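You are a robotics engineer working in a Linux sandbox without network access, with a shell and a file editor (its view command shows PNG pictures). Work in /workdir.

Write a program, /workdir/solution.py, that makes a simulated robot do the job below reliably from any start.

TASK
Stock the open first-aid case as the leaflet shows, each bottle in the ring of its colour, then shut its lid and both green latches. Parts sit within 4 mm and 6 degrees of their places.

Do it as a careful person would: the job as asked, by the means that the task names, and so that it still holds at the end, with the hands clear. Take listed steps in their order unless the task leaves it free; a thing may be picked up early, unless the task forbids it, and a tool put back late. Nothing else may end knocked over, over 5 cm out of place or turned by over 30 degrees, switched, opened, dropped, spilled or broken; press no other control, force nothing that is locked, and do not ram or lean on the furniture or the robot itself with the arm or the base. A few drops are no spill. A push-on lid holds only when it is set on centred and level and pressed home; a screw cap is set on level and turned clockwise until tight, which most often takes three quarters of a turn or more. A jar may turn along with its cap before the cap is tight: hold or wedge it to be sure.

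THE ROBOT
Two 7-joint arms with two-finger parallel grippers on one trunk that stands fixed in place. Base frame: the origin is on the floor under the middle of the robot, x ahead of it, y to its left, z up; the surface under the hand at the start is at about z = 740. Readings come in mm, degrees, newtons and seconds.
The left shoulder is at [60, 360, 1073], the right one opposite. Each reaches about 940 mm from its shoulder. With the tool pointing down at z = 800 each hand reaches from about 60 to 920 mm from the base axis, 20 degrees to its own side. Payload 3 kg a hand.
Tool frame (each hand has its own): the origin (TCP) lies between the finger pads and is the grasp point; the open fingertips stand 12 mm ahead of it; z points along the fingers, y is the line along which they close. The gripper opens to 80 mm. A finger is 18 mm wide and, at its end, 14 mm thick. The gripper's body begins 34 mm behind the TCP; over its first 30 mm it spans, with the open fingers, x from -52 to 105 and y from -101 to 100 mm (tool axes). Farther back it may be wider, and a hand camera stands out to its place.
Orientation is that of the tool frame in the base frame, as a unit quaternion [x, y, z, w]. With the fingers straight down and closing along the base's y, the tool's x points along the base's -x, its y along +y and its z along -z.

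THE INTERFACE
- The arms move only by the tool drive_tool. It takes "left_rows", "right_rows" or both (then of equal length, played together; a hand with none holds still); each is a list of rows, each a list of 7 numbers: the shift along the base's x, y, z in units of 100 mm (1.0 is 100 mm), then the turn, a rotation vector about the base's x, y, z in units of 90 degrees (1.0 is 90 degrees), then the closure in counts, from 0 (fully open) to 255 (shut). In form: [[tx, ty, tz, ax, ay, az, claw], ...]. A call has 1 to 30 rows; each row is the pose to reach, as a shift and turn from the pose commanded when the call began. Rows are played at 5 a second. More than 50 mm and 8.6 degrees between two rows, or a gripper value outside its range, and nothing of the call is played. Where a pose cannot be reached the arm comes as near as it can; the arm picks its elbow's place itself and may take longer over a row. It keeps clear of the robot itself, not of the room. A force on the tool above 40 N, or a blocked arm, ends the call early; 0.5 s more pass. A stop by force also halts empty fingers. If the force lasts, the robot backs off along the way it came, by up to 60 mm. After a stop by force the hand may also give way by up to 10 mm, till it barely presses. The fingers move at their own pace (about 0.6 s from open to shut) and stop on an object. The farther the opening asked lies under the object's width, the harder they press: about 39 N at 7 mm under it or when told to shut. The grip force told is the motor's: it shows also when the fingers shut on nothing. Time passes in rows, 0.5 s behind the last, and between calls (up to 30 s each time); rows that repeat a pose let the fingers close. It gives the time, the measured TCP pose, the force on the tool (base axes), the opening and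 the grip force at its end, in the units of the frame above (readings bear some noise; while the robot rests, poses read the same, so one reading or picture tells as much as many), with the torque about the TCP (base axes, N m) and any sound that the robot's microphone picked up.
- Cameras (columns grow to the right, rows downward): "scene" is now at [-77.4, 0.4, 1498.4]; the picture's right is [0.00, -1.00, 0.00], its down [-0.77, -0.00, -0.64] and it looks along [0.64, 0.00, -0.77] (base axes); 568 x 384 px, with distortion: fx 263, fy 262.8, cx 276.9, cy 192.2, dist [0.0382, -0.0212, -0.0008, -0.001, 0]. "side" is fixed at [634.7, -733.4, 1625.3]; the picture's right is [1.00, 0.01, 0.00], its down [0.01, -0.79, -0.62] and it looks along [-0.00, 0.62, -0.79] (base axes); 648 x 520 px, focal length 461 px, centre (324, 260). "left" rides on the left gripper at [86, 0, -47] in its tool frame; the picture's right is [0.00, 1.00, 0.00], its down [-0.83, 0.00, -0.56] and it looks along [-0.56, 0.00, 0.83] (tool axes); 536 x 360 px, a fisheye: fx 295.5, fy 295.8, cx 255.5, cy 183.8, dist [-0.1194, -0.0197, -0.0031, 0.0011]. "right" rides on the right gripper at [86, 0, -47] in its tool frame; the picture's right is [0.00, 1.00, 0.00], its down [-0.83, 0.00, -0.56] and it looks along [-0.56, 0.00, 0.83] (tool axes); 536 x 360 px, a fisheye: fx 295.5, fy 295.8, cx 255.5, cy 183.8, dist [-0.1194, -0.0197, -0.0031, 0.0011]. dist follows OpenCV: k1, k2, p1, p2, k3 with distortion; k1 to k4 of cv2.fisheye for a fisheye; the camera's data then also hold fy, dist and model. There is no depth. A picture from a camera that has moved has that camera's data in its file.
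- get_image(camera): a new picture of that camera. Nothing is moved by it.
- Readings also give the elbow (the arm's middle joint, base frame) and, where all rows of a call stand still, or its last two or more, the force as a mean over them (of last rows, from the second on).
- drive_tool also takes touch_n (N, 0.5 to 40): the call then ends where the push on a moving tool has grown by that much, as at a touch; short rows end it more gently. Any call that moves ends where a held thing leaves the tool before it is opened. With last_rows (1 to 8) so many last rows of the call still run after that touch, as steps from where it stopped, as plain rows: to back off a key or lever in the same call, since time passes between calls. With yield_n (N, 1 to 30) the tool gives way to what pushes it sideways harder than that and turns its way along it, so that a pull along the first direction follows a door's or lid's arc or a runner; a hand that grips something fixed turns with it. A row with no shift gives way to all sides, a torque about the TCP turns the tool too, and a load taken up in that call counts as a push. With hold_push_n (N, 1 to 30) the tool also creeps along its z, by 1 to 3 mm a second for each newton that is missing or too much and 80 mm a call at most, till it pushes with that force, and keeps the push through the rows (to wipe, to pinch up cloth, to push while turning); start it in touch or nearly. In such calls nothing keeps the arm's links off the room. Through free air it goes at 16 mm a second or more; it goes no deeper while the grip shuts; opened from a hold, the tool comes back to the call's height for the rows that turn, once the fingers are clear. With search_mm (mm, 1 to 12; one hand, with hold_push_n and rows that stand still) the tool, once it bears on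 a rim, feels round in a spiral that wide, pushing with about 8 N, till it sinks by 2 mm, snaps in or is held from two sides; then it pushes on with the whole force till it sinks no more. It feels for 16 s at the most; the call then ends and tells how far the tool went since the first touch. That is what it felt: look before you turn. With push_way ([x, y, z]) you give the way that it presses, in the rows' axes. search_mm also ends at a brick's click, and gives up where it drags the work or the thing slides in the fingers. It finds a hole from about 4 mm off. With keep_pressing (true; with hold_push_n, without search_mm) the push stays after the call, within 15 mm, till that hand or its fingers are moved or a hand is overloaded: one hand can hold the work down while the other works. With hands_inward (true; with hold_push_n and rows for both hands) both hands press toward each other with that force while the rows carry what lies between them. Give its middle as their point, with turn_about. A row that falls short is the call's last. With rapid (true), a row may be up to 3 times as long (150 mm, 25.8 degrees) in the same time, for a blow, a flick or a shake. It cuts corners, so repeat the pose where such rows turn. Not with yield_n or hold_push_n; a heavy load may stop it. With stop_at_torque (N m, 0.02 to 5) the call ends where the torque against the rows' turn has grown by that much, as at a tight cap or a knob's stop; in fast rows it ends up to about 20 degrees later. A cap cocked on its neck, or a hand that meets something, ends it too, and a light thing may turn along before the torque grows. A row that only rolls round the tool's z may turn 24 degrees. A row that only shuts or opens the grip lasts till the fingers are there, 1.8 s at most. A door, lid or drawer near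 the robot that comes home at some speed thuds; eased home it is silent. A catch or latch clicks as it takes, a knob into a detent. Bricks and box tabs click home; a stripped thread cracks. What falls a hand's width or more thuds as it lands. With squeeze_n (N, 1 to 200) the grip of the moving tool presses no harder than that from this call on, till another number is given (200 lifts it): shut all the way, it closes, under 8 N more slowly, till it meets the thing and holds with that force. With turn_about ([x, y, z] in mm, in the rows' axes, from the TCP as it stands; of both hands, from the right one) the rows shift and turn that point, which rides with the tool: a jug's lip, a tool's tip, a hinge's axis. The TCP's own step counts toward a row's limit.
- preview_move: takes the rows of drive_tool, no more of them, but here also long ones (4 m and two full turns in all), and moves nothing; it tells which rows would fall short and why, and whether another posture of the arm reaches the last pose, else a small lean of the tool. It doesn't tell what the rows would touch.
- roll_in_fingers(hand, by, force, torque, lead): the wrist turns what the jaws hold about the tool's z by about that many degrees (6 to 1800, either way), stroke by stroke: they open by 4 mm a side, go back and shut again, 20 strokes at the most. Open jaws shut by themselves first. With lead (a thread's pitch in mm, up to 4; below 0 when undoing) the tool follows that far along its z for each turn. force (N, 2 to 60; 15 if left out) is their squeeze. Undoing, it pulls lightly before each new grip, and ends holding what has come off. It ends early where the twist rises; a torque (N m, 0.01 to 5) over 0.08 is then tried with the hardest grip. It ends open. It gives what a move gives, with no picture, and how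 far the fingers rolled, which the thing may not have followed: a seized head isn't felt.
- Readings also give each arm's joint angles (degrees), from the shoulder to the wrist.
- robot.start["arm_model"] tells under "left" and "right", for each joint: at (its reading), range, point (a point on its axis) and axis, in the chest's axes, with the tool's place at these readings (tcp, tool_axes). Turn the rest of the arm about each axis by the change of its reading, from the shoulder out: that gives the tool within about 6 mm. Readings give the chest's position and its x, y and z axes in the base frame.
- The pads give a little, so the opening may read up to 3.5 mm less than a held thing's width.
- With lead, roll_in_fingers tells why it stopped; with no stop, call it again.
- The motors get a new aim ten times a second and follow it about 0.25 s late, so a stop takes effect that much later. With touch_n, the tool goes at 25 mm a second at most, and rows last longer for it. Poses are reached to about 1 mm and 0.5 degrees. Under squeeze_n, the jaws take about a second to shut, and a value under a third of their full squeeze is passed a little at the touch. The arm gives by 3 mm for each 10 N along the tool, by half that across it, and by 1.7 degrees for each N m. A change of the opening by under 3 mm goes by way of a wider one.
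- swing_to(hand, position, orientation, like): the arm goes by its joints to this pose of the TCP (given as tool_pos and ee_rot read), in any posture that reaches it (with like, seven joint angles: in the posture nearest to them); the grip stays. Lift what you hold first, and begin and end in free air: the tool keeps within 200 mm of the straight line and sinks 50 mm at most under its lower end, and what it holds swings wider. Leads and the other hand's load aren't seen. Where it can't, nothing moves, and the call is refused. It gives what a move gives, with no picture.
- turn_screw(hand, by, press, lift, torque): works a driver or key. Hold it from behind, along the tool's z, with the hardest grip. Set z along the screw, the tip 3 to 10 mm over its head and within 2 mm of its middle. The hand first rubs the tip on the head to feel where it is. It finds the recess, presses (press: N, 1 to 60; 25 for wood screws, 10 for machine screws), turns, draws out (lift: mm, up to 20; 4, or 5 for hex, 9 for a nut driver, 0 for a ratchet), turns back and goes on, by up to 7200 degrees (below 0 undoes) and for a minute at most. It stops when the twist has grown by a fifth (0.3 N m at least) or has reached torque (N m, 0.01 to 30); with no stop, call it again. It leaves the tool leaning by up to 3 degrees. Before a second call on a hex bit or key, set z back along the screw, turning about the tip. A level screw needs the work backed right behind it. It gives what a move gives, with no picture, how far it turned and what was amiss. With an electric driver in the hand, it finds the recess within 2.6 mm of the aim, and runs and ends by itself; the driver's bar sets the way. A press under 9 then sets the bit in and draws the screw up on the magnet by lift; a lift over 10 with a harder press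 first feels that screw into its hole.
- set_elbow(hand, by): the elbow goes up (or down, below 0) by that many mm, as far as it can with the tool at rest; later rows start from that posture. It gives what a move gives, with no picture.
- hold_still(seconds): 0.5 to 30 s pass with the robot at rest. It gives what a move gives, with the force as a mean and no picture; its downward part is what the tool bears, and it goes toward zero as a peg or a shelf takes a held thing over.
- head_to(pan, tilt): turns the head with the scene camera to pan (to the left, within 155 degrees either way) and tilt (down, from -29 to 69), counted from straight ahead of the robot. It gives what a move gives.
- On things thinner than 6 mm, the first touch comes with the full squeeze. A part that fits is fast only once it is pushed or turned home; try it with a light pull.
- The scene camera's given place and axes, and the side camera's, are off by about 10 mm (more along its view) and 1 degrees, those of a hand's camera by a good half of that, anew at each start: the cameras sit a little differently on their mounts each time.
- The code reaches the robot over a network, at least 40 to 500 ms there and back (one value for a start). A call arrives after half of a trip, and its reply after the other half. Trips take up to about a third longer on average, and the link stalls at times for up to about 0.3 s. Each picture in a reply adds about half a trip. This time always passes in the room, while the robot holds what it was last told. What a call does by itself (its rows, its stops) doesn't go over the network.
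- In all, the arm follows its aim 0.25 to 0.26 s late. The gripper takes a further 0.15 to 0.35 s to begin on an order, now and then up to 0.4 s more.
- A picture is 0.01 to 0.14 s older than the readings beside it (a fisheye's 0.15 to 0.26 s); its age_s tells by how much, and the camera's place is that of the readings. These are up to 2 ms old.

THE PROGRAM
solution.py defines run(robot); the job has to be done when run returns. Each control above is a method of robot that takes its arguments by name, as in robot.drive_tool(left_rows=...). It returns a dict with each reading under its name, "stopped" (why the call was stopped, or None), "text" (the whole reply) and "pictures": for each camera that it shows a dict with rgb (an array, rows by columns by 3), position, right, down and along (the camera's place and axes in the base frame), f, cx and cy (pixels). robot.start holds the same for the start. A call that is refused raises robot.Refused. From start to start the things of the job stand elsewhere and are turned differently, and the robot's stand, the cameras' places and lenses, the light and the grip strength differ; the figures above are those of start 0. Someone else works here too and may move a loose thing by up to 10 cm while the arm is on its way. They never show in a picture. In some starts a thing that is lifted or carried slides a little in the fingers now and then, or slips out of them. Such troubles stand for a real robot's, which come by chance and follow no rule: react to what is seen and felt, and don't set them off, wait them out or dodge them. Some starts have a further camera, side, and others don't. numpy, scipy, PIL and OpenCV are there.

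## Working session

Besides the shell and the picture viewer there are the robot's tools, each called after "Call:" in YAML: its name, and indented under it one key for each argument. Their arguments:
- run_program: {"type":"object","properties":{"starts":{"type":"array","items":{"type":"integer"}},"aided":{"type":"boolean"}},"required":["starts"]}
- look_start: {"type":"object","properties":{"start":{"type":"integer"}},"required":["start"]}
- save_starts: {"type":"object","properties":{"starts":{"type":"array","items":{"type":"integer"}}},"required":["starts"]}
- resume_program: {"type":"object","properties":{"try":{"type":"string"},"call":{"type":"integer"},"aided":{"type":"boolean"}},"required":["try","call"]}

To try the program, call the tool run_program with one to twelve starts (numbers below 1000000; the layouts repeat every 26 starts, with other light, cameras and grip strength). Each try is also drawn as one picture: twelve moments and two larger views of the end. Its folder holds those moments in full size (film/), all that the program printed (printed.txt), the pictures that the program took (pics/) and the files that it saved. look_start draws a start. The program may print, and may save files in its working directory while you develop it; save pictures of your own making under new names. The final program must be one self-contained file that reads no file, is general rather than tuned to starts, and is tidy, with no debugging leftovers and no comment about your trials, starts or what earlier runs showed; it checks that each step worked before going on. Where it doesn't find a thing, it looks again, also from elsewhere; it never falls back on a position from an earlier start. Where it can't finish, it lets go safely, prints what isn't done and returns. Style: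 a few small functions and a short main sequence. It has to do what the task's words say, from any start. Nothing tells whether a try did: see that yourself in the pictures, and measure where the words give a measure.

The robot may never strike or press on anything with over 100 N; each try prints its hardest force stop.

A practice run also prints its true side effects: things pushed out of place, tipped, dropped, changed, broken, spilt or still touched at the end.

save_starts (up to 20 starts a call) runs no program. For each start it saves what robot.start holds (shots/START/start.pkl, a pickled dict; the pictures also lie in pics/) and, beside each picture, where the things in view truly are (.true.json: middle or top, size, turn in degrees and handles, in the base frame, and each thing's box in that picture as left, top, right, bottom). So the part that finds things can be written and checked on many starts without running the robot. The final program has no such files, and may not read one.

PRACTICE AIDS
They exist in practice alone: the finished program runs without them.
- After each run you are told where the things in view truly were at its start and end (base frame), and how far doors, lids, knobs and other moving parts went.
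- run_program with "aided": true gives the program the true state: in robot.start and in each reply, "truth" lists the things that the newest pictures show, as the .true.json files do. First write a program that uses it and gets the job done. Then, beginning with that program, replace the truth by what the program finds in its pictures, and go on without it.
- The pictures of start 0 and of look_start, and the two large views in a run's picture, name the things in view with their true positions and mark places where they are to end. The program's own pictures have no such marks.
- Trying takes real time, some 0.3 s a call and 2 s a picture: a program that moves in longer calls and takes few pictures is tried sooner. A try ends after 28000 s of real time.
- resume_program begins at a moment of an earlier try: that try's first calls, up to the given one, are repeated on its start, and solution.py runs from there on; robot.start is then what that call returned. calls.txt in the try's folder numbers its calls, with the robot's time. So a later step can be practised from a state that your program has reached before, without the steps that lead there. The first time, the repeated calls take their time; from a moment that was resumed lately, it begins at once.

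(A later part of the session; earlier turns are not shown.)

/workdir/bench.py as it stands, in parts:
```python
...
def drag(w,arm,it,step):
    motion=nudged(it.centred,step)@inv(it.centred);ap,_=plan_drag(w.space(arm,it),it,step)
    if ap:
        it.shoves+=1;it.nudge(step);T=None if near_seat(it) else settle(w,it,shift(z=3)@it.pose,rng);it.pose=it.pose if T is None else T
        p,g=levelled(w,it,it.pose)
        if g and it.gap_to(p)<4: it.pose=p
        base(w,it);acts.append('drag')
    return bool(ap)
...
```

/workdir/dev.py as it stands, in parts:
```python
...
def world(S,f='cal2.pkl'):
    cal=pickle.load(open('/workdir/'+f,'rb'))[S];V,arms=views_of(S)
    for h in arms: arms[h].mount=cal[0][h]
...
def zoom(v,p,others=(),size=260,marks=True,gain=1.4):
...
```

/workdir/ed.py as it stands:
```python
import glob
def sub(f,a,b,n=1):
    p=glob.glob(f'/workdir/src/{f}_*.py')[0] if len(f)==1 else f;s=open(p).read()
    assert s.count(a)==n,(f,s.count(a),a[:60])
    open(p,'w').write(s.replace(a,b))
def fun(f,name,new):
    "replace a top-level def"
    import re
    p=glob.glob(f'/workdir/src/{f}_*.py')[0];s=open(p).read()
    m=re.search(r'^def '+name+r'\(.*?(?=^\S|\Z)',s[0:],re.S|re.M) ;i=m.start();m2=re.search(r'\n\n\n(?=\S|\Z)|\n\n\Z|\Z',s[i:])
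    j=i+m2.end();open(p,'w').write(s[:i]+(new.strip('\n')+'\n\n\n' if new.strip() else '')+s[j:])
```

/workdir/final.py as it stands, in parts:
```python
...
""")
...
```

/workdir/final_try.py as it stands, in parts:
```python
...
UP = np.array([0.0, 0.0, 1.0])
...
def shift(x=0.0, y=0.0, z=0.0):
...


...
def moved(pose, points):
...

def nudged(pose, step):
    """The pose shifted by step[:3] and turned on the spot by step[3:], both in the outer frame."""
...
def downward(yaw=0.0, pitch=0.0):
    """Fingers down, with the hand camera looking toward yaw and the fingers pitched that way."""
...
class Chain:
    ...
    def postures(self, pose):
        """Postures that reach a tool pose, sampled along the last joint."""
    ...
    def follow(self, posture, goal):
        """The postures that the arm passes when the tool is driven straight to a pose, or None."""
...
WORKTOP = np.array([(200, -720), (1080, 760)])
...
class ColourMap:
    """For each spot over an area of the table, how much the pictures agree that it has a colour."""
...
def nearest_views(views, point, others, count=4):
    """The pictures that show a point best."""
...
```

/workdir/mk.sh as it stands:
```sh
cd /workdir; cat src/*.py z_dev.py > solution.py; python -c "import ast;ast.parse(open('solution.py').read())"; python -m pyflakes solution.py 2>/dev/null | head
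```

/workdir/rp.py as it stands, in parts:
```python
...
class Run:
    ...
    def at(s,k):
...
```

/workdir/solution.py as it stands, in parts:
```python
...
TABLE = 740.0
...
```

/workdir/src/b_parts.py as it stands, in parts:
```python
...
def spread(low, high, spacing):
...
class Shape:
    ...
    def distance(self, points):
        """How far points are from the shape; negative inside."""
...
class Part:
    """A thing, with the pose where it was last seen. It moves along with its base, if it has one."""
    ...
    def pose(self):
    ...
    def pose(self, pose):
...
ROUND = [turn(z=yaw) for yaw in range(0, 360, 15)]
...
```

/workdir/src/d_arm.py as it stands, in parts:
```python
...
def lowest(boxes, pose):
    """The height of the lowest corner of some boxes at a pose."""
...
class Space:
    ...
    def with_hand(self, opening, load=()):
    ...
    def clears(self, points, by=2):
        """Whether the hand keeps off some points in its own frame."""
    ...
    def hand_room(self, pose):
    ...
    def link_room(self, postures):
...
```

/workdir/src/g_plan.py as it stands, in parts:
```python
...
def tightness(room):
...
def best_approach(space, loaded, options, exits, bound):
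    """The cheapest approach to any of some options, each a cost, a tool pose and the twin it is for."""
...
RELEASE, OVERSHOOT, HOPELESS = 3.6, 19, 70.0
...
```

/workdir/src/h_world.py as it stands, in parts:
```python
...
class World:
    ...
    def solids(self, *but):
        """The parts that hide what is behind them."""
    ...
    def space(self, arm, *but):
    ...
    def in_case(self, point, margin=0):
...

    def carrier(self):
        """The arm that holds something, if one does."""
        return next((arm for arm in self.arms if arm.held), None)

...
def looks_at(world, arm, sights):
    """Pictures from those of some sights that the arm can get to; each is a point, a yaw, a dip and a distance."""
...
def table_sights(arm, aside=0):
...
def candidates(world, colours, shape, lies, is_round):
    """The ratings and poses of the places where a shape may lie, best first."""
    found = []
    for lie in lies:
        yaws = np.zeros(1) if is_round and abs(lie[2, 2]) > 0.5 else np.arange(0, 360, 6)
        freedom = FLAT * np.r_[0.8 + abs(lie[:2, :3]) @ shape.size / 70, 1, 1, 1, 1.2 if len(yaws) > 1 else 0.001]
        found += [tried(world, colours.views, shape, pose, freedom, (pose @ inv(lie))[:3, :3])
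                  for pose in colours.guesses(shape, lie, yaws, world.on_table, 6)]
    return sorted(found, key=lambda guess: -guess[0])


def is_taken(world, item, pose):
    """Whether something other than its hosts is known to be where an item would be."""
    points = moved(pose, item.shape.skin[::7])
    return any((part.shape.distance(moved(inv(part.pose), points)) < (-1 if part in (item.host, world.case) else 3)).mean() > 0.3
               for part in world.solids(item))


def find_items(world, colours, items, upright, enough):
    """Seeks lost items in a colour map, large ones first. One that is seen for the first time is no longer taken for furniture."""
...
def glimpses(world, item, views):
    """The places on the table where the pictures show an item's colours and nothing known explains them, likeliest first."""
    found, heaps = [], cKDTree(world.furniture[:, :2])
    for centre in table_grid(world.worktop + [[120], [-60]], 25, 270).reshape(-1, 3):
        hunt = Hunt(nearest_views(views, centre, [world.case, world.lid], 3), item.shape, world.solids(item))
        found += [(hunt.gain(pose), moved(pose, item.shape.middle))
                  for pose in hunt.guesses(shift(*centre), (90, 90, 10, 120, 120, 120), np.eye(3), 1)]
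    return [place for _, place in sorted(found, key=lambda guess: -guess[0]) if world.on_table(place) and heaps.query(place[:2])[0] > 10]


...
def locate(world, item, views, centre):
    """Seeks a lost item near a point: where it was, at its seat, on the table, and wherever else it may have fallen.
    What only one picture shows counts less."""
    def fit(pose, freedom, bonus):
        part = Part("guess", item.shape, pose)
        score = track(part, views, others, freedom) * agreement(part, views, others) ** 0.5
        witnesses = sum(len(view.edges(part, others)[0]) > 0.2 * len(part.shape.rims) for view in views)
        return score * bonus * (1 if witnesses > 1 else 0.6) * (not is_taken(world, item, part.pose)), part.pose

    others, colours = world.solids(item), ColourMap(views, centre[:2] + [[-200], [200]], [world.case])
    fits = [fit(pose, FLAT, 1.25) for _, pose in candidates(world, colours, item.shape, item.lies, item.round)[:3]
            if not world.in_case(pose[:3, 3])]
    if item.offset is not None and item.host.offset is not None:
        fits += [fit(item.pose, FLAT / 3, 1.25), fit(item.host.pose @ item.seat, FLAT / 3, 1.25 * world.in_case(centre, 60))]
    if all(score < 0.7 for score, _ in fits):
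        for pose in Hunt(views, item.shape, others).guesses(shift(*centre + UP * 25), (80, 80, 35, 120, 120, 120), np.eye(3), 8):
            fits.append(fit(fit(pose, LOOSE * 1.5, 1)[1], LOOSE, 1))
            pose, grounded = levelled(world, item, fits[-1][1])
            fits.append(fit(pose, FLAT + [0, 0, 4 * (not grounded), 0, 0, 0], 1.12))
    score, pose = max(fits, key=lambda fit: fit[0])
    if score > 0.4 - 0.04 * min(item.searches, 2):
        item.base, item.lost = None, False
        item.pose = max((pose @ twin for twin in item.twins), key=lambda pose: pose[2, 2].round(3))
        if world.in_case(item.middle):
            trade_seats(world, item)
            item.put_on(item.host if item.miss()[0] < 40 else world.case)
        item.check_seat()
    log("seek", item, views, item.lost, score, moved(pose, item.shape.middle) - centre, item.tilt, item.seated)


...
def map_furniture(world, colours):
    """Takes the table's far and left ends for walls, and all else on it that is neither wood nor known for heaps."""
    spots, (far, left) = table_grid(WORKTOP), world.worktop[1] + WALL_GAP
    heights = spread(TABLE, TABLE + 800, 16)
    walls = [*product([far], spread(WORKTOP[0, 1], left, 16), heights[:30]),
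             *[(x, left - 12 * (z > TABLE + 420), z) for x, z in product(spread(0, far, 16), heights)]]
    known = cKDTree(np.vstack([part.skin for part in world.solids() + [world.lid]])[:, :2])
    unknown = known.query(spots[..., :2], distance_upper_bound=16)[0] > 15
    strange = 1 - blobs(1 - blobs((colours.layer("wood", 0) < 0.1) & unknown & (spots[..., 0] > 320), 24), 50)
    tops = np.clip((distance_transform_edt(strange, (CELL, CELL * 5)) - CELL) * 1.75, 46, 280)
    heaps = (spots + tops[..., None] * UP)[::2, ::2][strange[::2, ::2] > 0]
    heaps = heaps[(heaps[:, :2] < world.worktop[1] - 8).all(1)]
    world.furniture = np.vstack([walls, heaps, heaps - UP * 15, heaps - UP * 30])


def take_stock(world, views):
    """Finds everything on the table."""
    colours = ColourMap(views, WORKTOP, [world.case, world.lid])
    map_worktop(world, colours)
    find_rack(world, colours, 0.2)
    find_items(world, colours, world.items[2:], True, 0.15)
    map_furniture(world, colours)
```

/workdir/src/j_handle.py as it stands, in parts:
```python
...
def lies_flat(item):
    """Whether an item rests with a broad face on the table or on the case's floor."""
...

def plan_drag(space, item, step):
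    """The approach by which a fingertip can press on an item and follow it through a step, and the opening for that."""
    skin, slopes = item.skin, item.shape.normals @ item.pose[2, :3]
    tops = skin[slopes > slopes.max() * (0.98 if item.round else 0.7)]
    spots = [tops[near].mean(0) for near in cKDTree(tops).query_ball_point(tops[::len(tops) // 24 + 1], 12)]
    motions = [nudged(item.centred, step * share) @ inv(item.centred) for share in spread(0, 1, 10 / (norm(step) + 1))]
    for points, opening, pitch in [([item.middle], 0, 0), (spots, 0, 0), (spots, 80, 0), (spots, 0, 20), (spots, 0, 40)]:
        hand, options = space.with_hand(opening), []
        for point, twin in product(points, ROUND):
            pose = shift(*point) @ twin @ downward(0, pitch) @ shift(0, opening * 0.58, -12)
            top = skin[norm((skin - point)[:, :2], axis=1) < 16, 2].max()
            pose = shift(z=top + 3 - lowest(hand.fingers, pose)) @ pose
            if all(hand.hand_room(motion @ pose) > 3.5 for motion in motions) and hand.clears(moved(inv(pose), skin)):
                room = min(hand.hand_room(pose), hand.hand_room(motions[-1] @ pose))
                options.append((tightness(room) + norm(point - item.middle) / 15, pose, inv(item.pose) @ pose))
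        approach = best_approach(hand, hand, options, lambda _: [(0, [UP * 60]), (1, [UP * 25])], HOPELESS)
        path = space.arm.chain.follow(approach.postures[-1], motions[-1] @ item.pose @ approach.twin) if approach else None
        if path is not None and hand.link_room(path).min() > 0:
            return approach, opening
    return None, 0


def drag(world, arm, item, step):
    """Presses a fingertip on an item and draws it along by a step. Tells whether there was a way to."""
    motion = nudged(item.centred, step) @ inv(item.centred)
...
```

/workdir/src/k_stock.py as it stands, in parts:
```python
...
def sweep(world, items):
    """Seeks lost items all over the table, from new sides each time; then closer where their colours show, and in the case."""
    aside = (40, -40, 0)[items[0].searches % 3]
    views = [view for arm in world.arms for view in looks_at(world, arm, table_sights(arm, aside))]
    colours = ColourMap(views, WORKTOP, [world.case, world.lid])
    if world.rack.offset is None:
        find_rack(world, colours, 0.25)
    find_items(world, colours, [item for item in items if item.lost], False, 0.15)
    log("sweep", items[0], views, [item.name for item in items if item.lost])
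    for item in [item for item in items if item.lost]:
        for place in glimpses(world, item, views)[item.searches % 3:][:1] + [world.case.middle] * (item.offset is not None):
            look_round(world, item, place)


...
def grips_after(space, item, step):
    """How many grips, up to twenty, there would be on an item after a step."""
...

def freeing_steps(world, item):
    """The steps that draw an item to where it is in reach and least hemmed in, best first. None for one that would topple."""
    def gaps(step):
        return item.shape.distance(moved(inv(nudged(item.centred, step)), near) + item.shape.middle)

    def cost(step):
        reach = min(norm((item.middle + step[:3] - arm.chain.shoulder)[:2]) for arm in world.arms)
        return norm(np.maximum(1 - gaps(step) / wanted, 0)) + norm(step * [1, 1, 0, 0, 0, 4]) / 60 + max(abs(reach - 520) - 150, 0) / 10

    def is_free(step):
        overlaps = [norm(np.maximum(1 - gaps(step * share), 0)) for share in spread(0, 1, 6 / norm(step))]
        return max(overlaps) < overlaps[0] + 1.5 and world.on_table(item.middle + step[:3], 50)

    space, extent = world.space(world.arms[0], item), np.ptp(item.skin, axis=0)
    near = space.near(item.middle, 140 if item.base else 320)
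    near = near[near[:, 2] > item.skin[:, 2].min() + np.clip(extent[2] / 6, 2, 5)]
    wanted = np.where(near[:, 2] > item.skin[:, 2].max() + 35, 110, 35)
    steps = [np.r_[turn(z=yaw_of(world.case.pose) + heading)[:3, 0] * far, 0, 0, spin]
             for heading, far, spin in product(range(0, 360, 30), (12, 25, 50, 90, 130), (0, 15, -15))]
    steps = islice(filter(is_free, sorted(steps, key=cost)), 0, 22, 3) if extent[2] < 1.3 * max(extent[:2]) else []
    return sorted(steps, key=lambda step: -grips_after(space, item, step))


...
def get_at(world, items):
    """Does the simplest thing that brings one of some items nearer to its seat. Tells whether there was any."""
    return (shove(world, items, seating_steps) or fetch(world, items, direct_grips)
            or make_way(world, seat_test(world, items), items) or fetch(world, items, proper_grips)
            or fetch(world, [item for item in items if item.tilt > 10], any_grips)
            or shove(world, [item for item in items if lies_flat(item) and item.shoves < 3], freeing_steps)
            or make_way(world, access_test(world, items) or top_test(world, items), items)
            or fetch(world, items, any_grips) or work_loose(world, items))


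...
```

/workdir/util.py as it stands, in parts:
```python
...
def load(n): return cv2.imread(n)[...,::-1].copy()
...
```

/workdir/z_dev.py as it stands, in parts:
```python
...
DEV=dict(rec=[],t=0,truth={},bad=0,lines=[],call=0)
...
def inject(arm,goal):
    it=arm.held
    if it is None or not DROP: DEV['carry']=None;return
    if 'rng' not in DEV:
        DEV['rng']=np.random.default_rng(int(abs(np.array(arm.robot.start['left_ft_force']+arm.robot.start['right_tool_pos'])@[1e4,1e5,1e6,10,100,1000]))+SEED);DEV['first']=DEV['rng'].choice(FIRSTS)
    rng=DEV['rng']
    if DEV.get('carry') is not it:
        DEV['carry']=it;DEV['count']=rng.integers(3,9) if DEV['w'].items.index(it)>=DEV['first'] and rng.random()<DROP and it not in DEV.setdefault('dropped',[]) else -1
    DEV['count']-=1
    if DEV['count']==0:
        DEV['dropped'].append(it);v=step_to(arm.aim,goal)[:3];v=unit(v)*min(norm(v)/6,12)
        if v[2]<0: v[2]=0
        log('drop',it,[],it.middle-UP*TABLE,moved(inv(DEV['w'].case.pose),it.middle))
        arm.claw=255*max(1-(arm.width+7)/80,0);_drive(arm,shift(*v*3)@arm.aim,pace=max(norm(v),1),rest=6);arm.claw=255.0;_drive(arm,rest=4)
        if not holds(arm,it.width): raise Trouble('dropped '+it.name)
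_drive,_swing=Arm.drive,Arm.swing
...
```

```bash
cd /workdir && sed -i "s/R.D\[/R.d[/" t27.py && (timeout 500 python t27.py 0 > fa.txt 2>&1 & timeout 500 python t27.py 1 > fb.txt 2>&1; wait); cat fa.txt fb.txt | sed 's/blue //; s/pink //; s/beig //; s/iodi //; s/0\././g' | paste - - | cut -c1-110
```

```text
100 .48/.26 .26/.13 .66/.21 .73/.10	102 .27/.26 .16/.05 .36/.12 .54/.12
92 .34/.22 .19/.10 .61/.19 .68/.07	94 .53/.20 .36/.12 .36/.17 .63/.09
96 .43/.16 .31/.17 .33/.15 .56/.09	98 .57/.24 .28/.10 .72/.24 .52/.09
106 .38/.30 .17/.08 .65/.28 .56/.11	108 .47/.16 .23/.12 .54/.14 .70/.09
115 .51/.19 .34/.11 .53/.18 .59/.12	118 .41/.19 .31/.12 .63/.19 .67/.11
120 .42/.21 .25/.12 .39/.18 .55/.10	122 .39/.16 .27/.14 .21/.13 .50/.08
26 .36/.21 .25/.08 .65/.20 .57/.09	28 .36/.26 .16/.09 .57/.17 .45/.08
31 .44/.23 .28/.10 .61/.21 .68/.12	40 .42/.21 .29/.13 .61/.19 .72/.11
43 .53/.32 .31/.10 .60/.15 .69/.15	46 .30/.21 .18/.10 .59/.19 .48/.09
101 .46/.19 .22/.06 .55/.17 .43/.14	103 .40/.15 .25/.07 .62/.21 .64/.09
93 .46/.18 .26/.11 .58/.14 .61/.12	95 .41/.20 .27/.07 .56/.14 .64/.11
97 .38/.28 .23/.15 .69/.20 .54/.09	99 .34/.21 .16/.12 .47/.17 .56/.08
107 .42/.24 .27/.15 .49/.25 .70/.09	111 .43/.35 .26/.10 .24/.24 .57/.12
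116 .39/.25 .24/.11 .57/.24 .55/.08	119 .55/.16 .26/.07 .61/.19 .65/.11
121 .50/.36 .33/.10 .61/.13 .69/.16	123 .28/.22 .21/.15 .63/.17 .45/.10
27 .34/.27 .18/.12 .59/.18 .51/.11	29 .38/.16 .23/.14 .42/.22 .58/.10
35 .54/.21 .22/.04 .64/.19 .68/.13	41 .35/.16 .20/.10 .58/.17 .54/.11
45 .38/.27 .26/.16 .67/.18 .59/.11	48 .49/.16 .27/.12 .63/.18 .68/.16
```

```bash
cd /workdir && cat > t27.py <<'E'
from rp import *
import dev;dev.log=lambda *a:None
ims=[]
for d in sorted(glob.glob('runs/03[689]_start*'))[int(sys.argv[1])::2]:
    R=Run(d[5:]);t0=float(R.rec[0]['line'].split('s')[0]);R.rec[0]['views']=[m for m in R.d['views'] if m['t']<=t0+.6]
    w,_,V=R.at(0);col=ColourMap(V,WORKTOP,[w.case,w.lid])
    for it in (w.items[12],w.items[13],w.items[16]):
        C=[(s,p) for s,p in candidates(w,col,it.shape,it.lies[:1],True) if not w.in_case(p[:3,3])]
        same=[o for o in w.items if o.shape is it.shape and not o.lost]
        true=min([max([s for s,p in C if norm(p[:3,3]-o.pose[:3,3])<8],default=0) for o in same],default=0)
        g=copy(it);F=[(s,p) for s,p in C if not is_taken(w,g,p) and all(norm(p[:3,3]-o.pose[:3,3])>20 for o in same)]
        if F and F[0][0]>.55*true:
            g=Part('g',it.shape,F[0][1]);im=zoom(nearest_views(V,g.middle,[w.case,w.lid])[0],g,(),130,False);cv2.putText(im,f"{d[14:]} {it.name[:2]} {true*100:.0f}/{F[0][0]*100:.0f}",(2,14),0,.45,(255,255,255),1);ims.append(im)
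pickle.dump(ims,open(f'x{sys.argv[1]}.pkl','wb'))
E
(timeout 500 python t27.py 0 & timeout 500 python t27.py 1; wait); python -c "
import pickle,cv2,numpy as np
I=pickle.load(open('x0.pkl','rb'))+pickle.load(open('x1.pkl','rb'));print(len(I))
while len(I)%8: I.append(I[0]*0)
cv2.imwrite('v1.png',np.vstack([np.hstack(I[i:i+8]) for i in range(0,len(I),8)])[...,::-1])"
```

```text
10
```

View /workdir/v1.png

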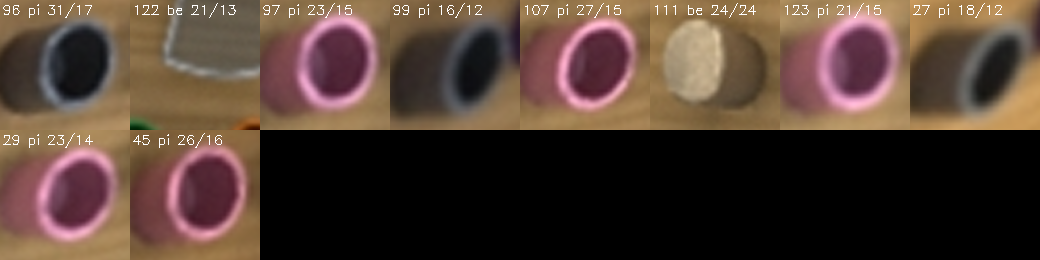

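```bash
cd /workdir && cat > e.py <<'E'
from ed import *
sub('h','''    def carrier(self):''','''    def in_heap(self, point):
        return bool((norm((self.furniture - point)[:, :2], axis=1) < 8).any())

    def carrier(self):''')
fun('h','is_taken','''
def is_taken(world, item, pose):
    """Whether something other than its hosts is known to be where an item would be. One not yet seen may be part of a heap."""
    points = moved(pose, item.shape.skin[::7])
    return (item.offset is not None and world.in_heap(points.mean(0))) or any(
        (part.shape.distance(moved(inv(part.pose), points)) < (-1 if part in (item.host, world.case) else 3)).mean() > 0.3
        for part in world.solids(item))
''')
sub('h','''    found, heaps = [], cKDTree(world.furniture[:, :2])
''','''    found = []
''')
sub('h','''heaps.query(place[:2])[0] > 10]''','''not world.in_heap(place)]''')
sub('h','''    if score > 0.4 - 0.04 * min(item.searches, 2):''','''    if score > (0.4 if item.shape.size.max() > 40 else 0.32) - 0.04 * min(item.searches, 2):''')
sub('h','''world.items[2:], True, 0.15)''','''world.items[2:], True, 0.12)''')
sub('k','''if item.lost], False, 0.15)''','''if item.lost], False, 0.12)''')
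sub('k','''    aside = (40, -40, 0)[items[0].searches % 3]
    views = [view for arm in world.arms for view in looks_at(world, arm, table_sights(arm, aside))]''','''    views = [view for arm in world.arms for view in looks_at(world, arm, table_sights(arm, arm.chance.uniform(-45, 45)))]''')
sub('h','''product(spread(0, far, 16), heights)]]''','''product(spread(-250, far, 16), heights)]]''')
sub('k','''[item for item in items if lies_flat(item) and item.shoves < 3]''','''(item for item in items if hemmed_in(world, item))''')
sub('k','''def freeing_steps(''','''def hemmed_in(world, item):
    """Whether an item lies flat with little room for the hand, and has not been drawn about much yet."""
    return lies_flat(item) and item.shoves < 3 and grips_after(world.space(world.arms[0], item), item, np.zeros(6)) < 20


def freeing_steps(''')
fun('j','plan_drag','''
def plan_drag(space, item, step):
    """The approach by which a fingertip can press on an item and follow it through a step, and the opening for that.
    It presses near the middle; for a turn, on what has the farthest to go."""
    skin, slopes, turning = item.skin, item.shape.normals @ item.pose[2, :3], abs(step[5]) > 3.5
    tops = skin[slopes > slopes.max() * (0.98 if item.round else 0.7)]
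    spots = [tops[near].mean(0) for near in cKDTree(tops).query_ball_point(tops[::len(tops) // 24 + 1], 24 if turning else 12)]
    motions = [nudged(item.centred, step * share) @ inv(item.centred) for share in spread(0, 1, 10 / (norm(step) + 1))]
    for points, opening, pitch in [([] if turning else [item.middle], 0, 0), (spots, 0, 0), (spots, 80, 0), (spots, 0, 20), (spots, 0, 40)]:
        hand, options = space.with_hand(opening), []
        for point, twin in product(points, ROUND):
            pose = shift(*point) @ twin @ downward(0, pitch) @ shift(0, opening * 0.58, -12)
            top = skin[norm((skin - point)[:, :2], axis=1) < 16, 2].max(initial=point[2])
            pose = shift(z=top + 3 - lowest(hand.fingers, pose)) @ pose
            if all(hand.hand_room(motion @ pose) > 3.5 for motion in motions) and hand.clears(moved(inv(pose), skin)):
                room = min(hand.hand_room(pose), hand.hand_room(motions[-1] @ pose))
                cost = -norm(moved(motions[-1], point) - point) if turning else norm(point - item.middle) / 15
                options.append((tightness(room) + cost, pose, inv(item.pose) @ pose))
        approach = best_approach(hand, hand, options, lambda _: [(0, [UP * 60]), (1, [UP * 25])], HOPELESS)
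        path = space.arm.chain.follow(approach.postures[-1], motions[-1] @ item.pose @ approach.twin) if approach else None
        if path is not None and hand.link_room(path).min() > 0:
            return approach, opening
    return None, 0
''')
E
python e.py; python final.py x_t.py; python lint.py 2>&1 | tail -5; cat lint.py | head -8; (timeout 560 python bench.py 0 0/6 > fa.txt 2>&1 & timeout 560 python bench.py 0 2/6 > fb.txt 2>&1; wait); cat fa.txt fb.txt | cut -d' ' -f1 | sort | uniq -c; grep -h -E "FAIL|drag|slide|Error" fa.txt fb.txt | sort -k2 -n | tr -s ' ' | cut -c1-80
```

```text
2660 lines CompletedProcess(args=['python', '-m', 'pyflakes', 'x_t.py'], returncode=1, stdout='', stderr='
python3.13: No module named pyflakes\n')
2739     except Exception as e: print('no alarm',e)
2741     except RuntimeError as e: print(e)
2742     except Exception: print("".join(l for l in traceback.format_exc().splitlines(True) if "^^" not in l)[-450:])
2743     w=DEV['w'];print('END',round(DEV['t']),'real',round(time.time()-t0),'cpu',round(time.process_time()-c0),'open:',[i.name for i in w.items if not i.seated][:3])
2744     open('log.txt','w').write('\n'.join(DEV['lines'])+'\n');pickle.dump(dict(rec=DEV['rec'],views=DEV.get('views'),furniture=w.furniture,worktop=w.worktop,start={k:v for 
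import ast,sys,re,collections
src=open('solution.py').read();t=ast.parse(src)
loads=collections.Counter(n.id for n in ast.walk(t) if isinstance(n,ast.Name) and isinstance(n.ctx,ast.Load))
attrs=collections.Counter(n.attr for n in ast.walk(t) if isinstance(n,ast.Attribute) and isinstance(n.ctx,ast.Load))
defined=set()
for n in t.body:
    names=[]
    if isinstance(n,(ast.FunctionDef,ast.ClassDef)): names=[n.name]
      5 FAIL
      2 NOHAND
     21 ok
      8 ok-a
      8 ok-h
ok-a 14 iodine [ 59 -15 44] 89 drag askewpickl 43s
ok 18 wipes [-15 -17 18] 0 drag 0s
FAIL 20 blue r [61 10 37] 83 91s
FAIL 26 pink r [114 131 92] 79 91s
ok 38 wipes [ 3 -12 33] 40 drag drag 42s
ok-h 44 saline [157 76 16] 90 pickr:beig slide pickr 44s
ok 48 wipes [-1 7 18] 0 drag 0s
FAIL 54 low di [ -2 -29 5] 90 drag drag drag drag drag drag 283s
ok-a 78 blue r [-40 59 74] 52 drag askewpickl 74s
FAIL 80 gauze [-70 20 77] 11 drag drag drag drag drag drag 3s
ok 98 spirit [ 35 179 21] 90 pickl:pink slide pickr 53s
ok 108 syrup [-87 -3 36] 29 drag drag 21s
FAIL 110 gauze [-109 1 68] 4 33s
```

```bash
cd /workdir && cat > e.py <<'E'
from ed import *
sub('z_dev.py',"""    DEV['count']-=1
    if DEV['count']==0:
""","""    if DEV['count']>0 and DEV['w'].in_case(it.middle) and it.skin[:,2].min()>TABLE+115:
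        DEV['count']=0;_drive(arm,shift(*rng.normal(0,14,2).clip(-18,18))@arm.aim,pace=5,touch_n=5)
""")
E
python e.py; sed -i 's/^DROP=0.0;SEED=1;FIRSTS=.*/DROP=0.35;SEED=2;FIRSTS=[0,0,0,2,4,5,9,10]/' z_dev.py && sh mk.sh && grep -n "^DROP" solution.py; cp -r src src_bak8
```

```text
2732:DROP=0.0
2756:DROP=0.35;SEED=2;FIRSTS=[0,0,0,2,4,5,9,10]
```

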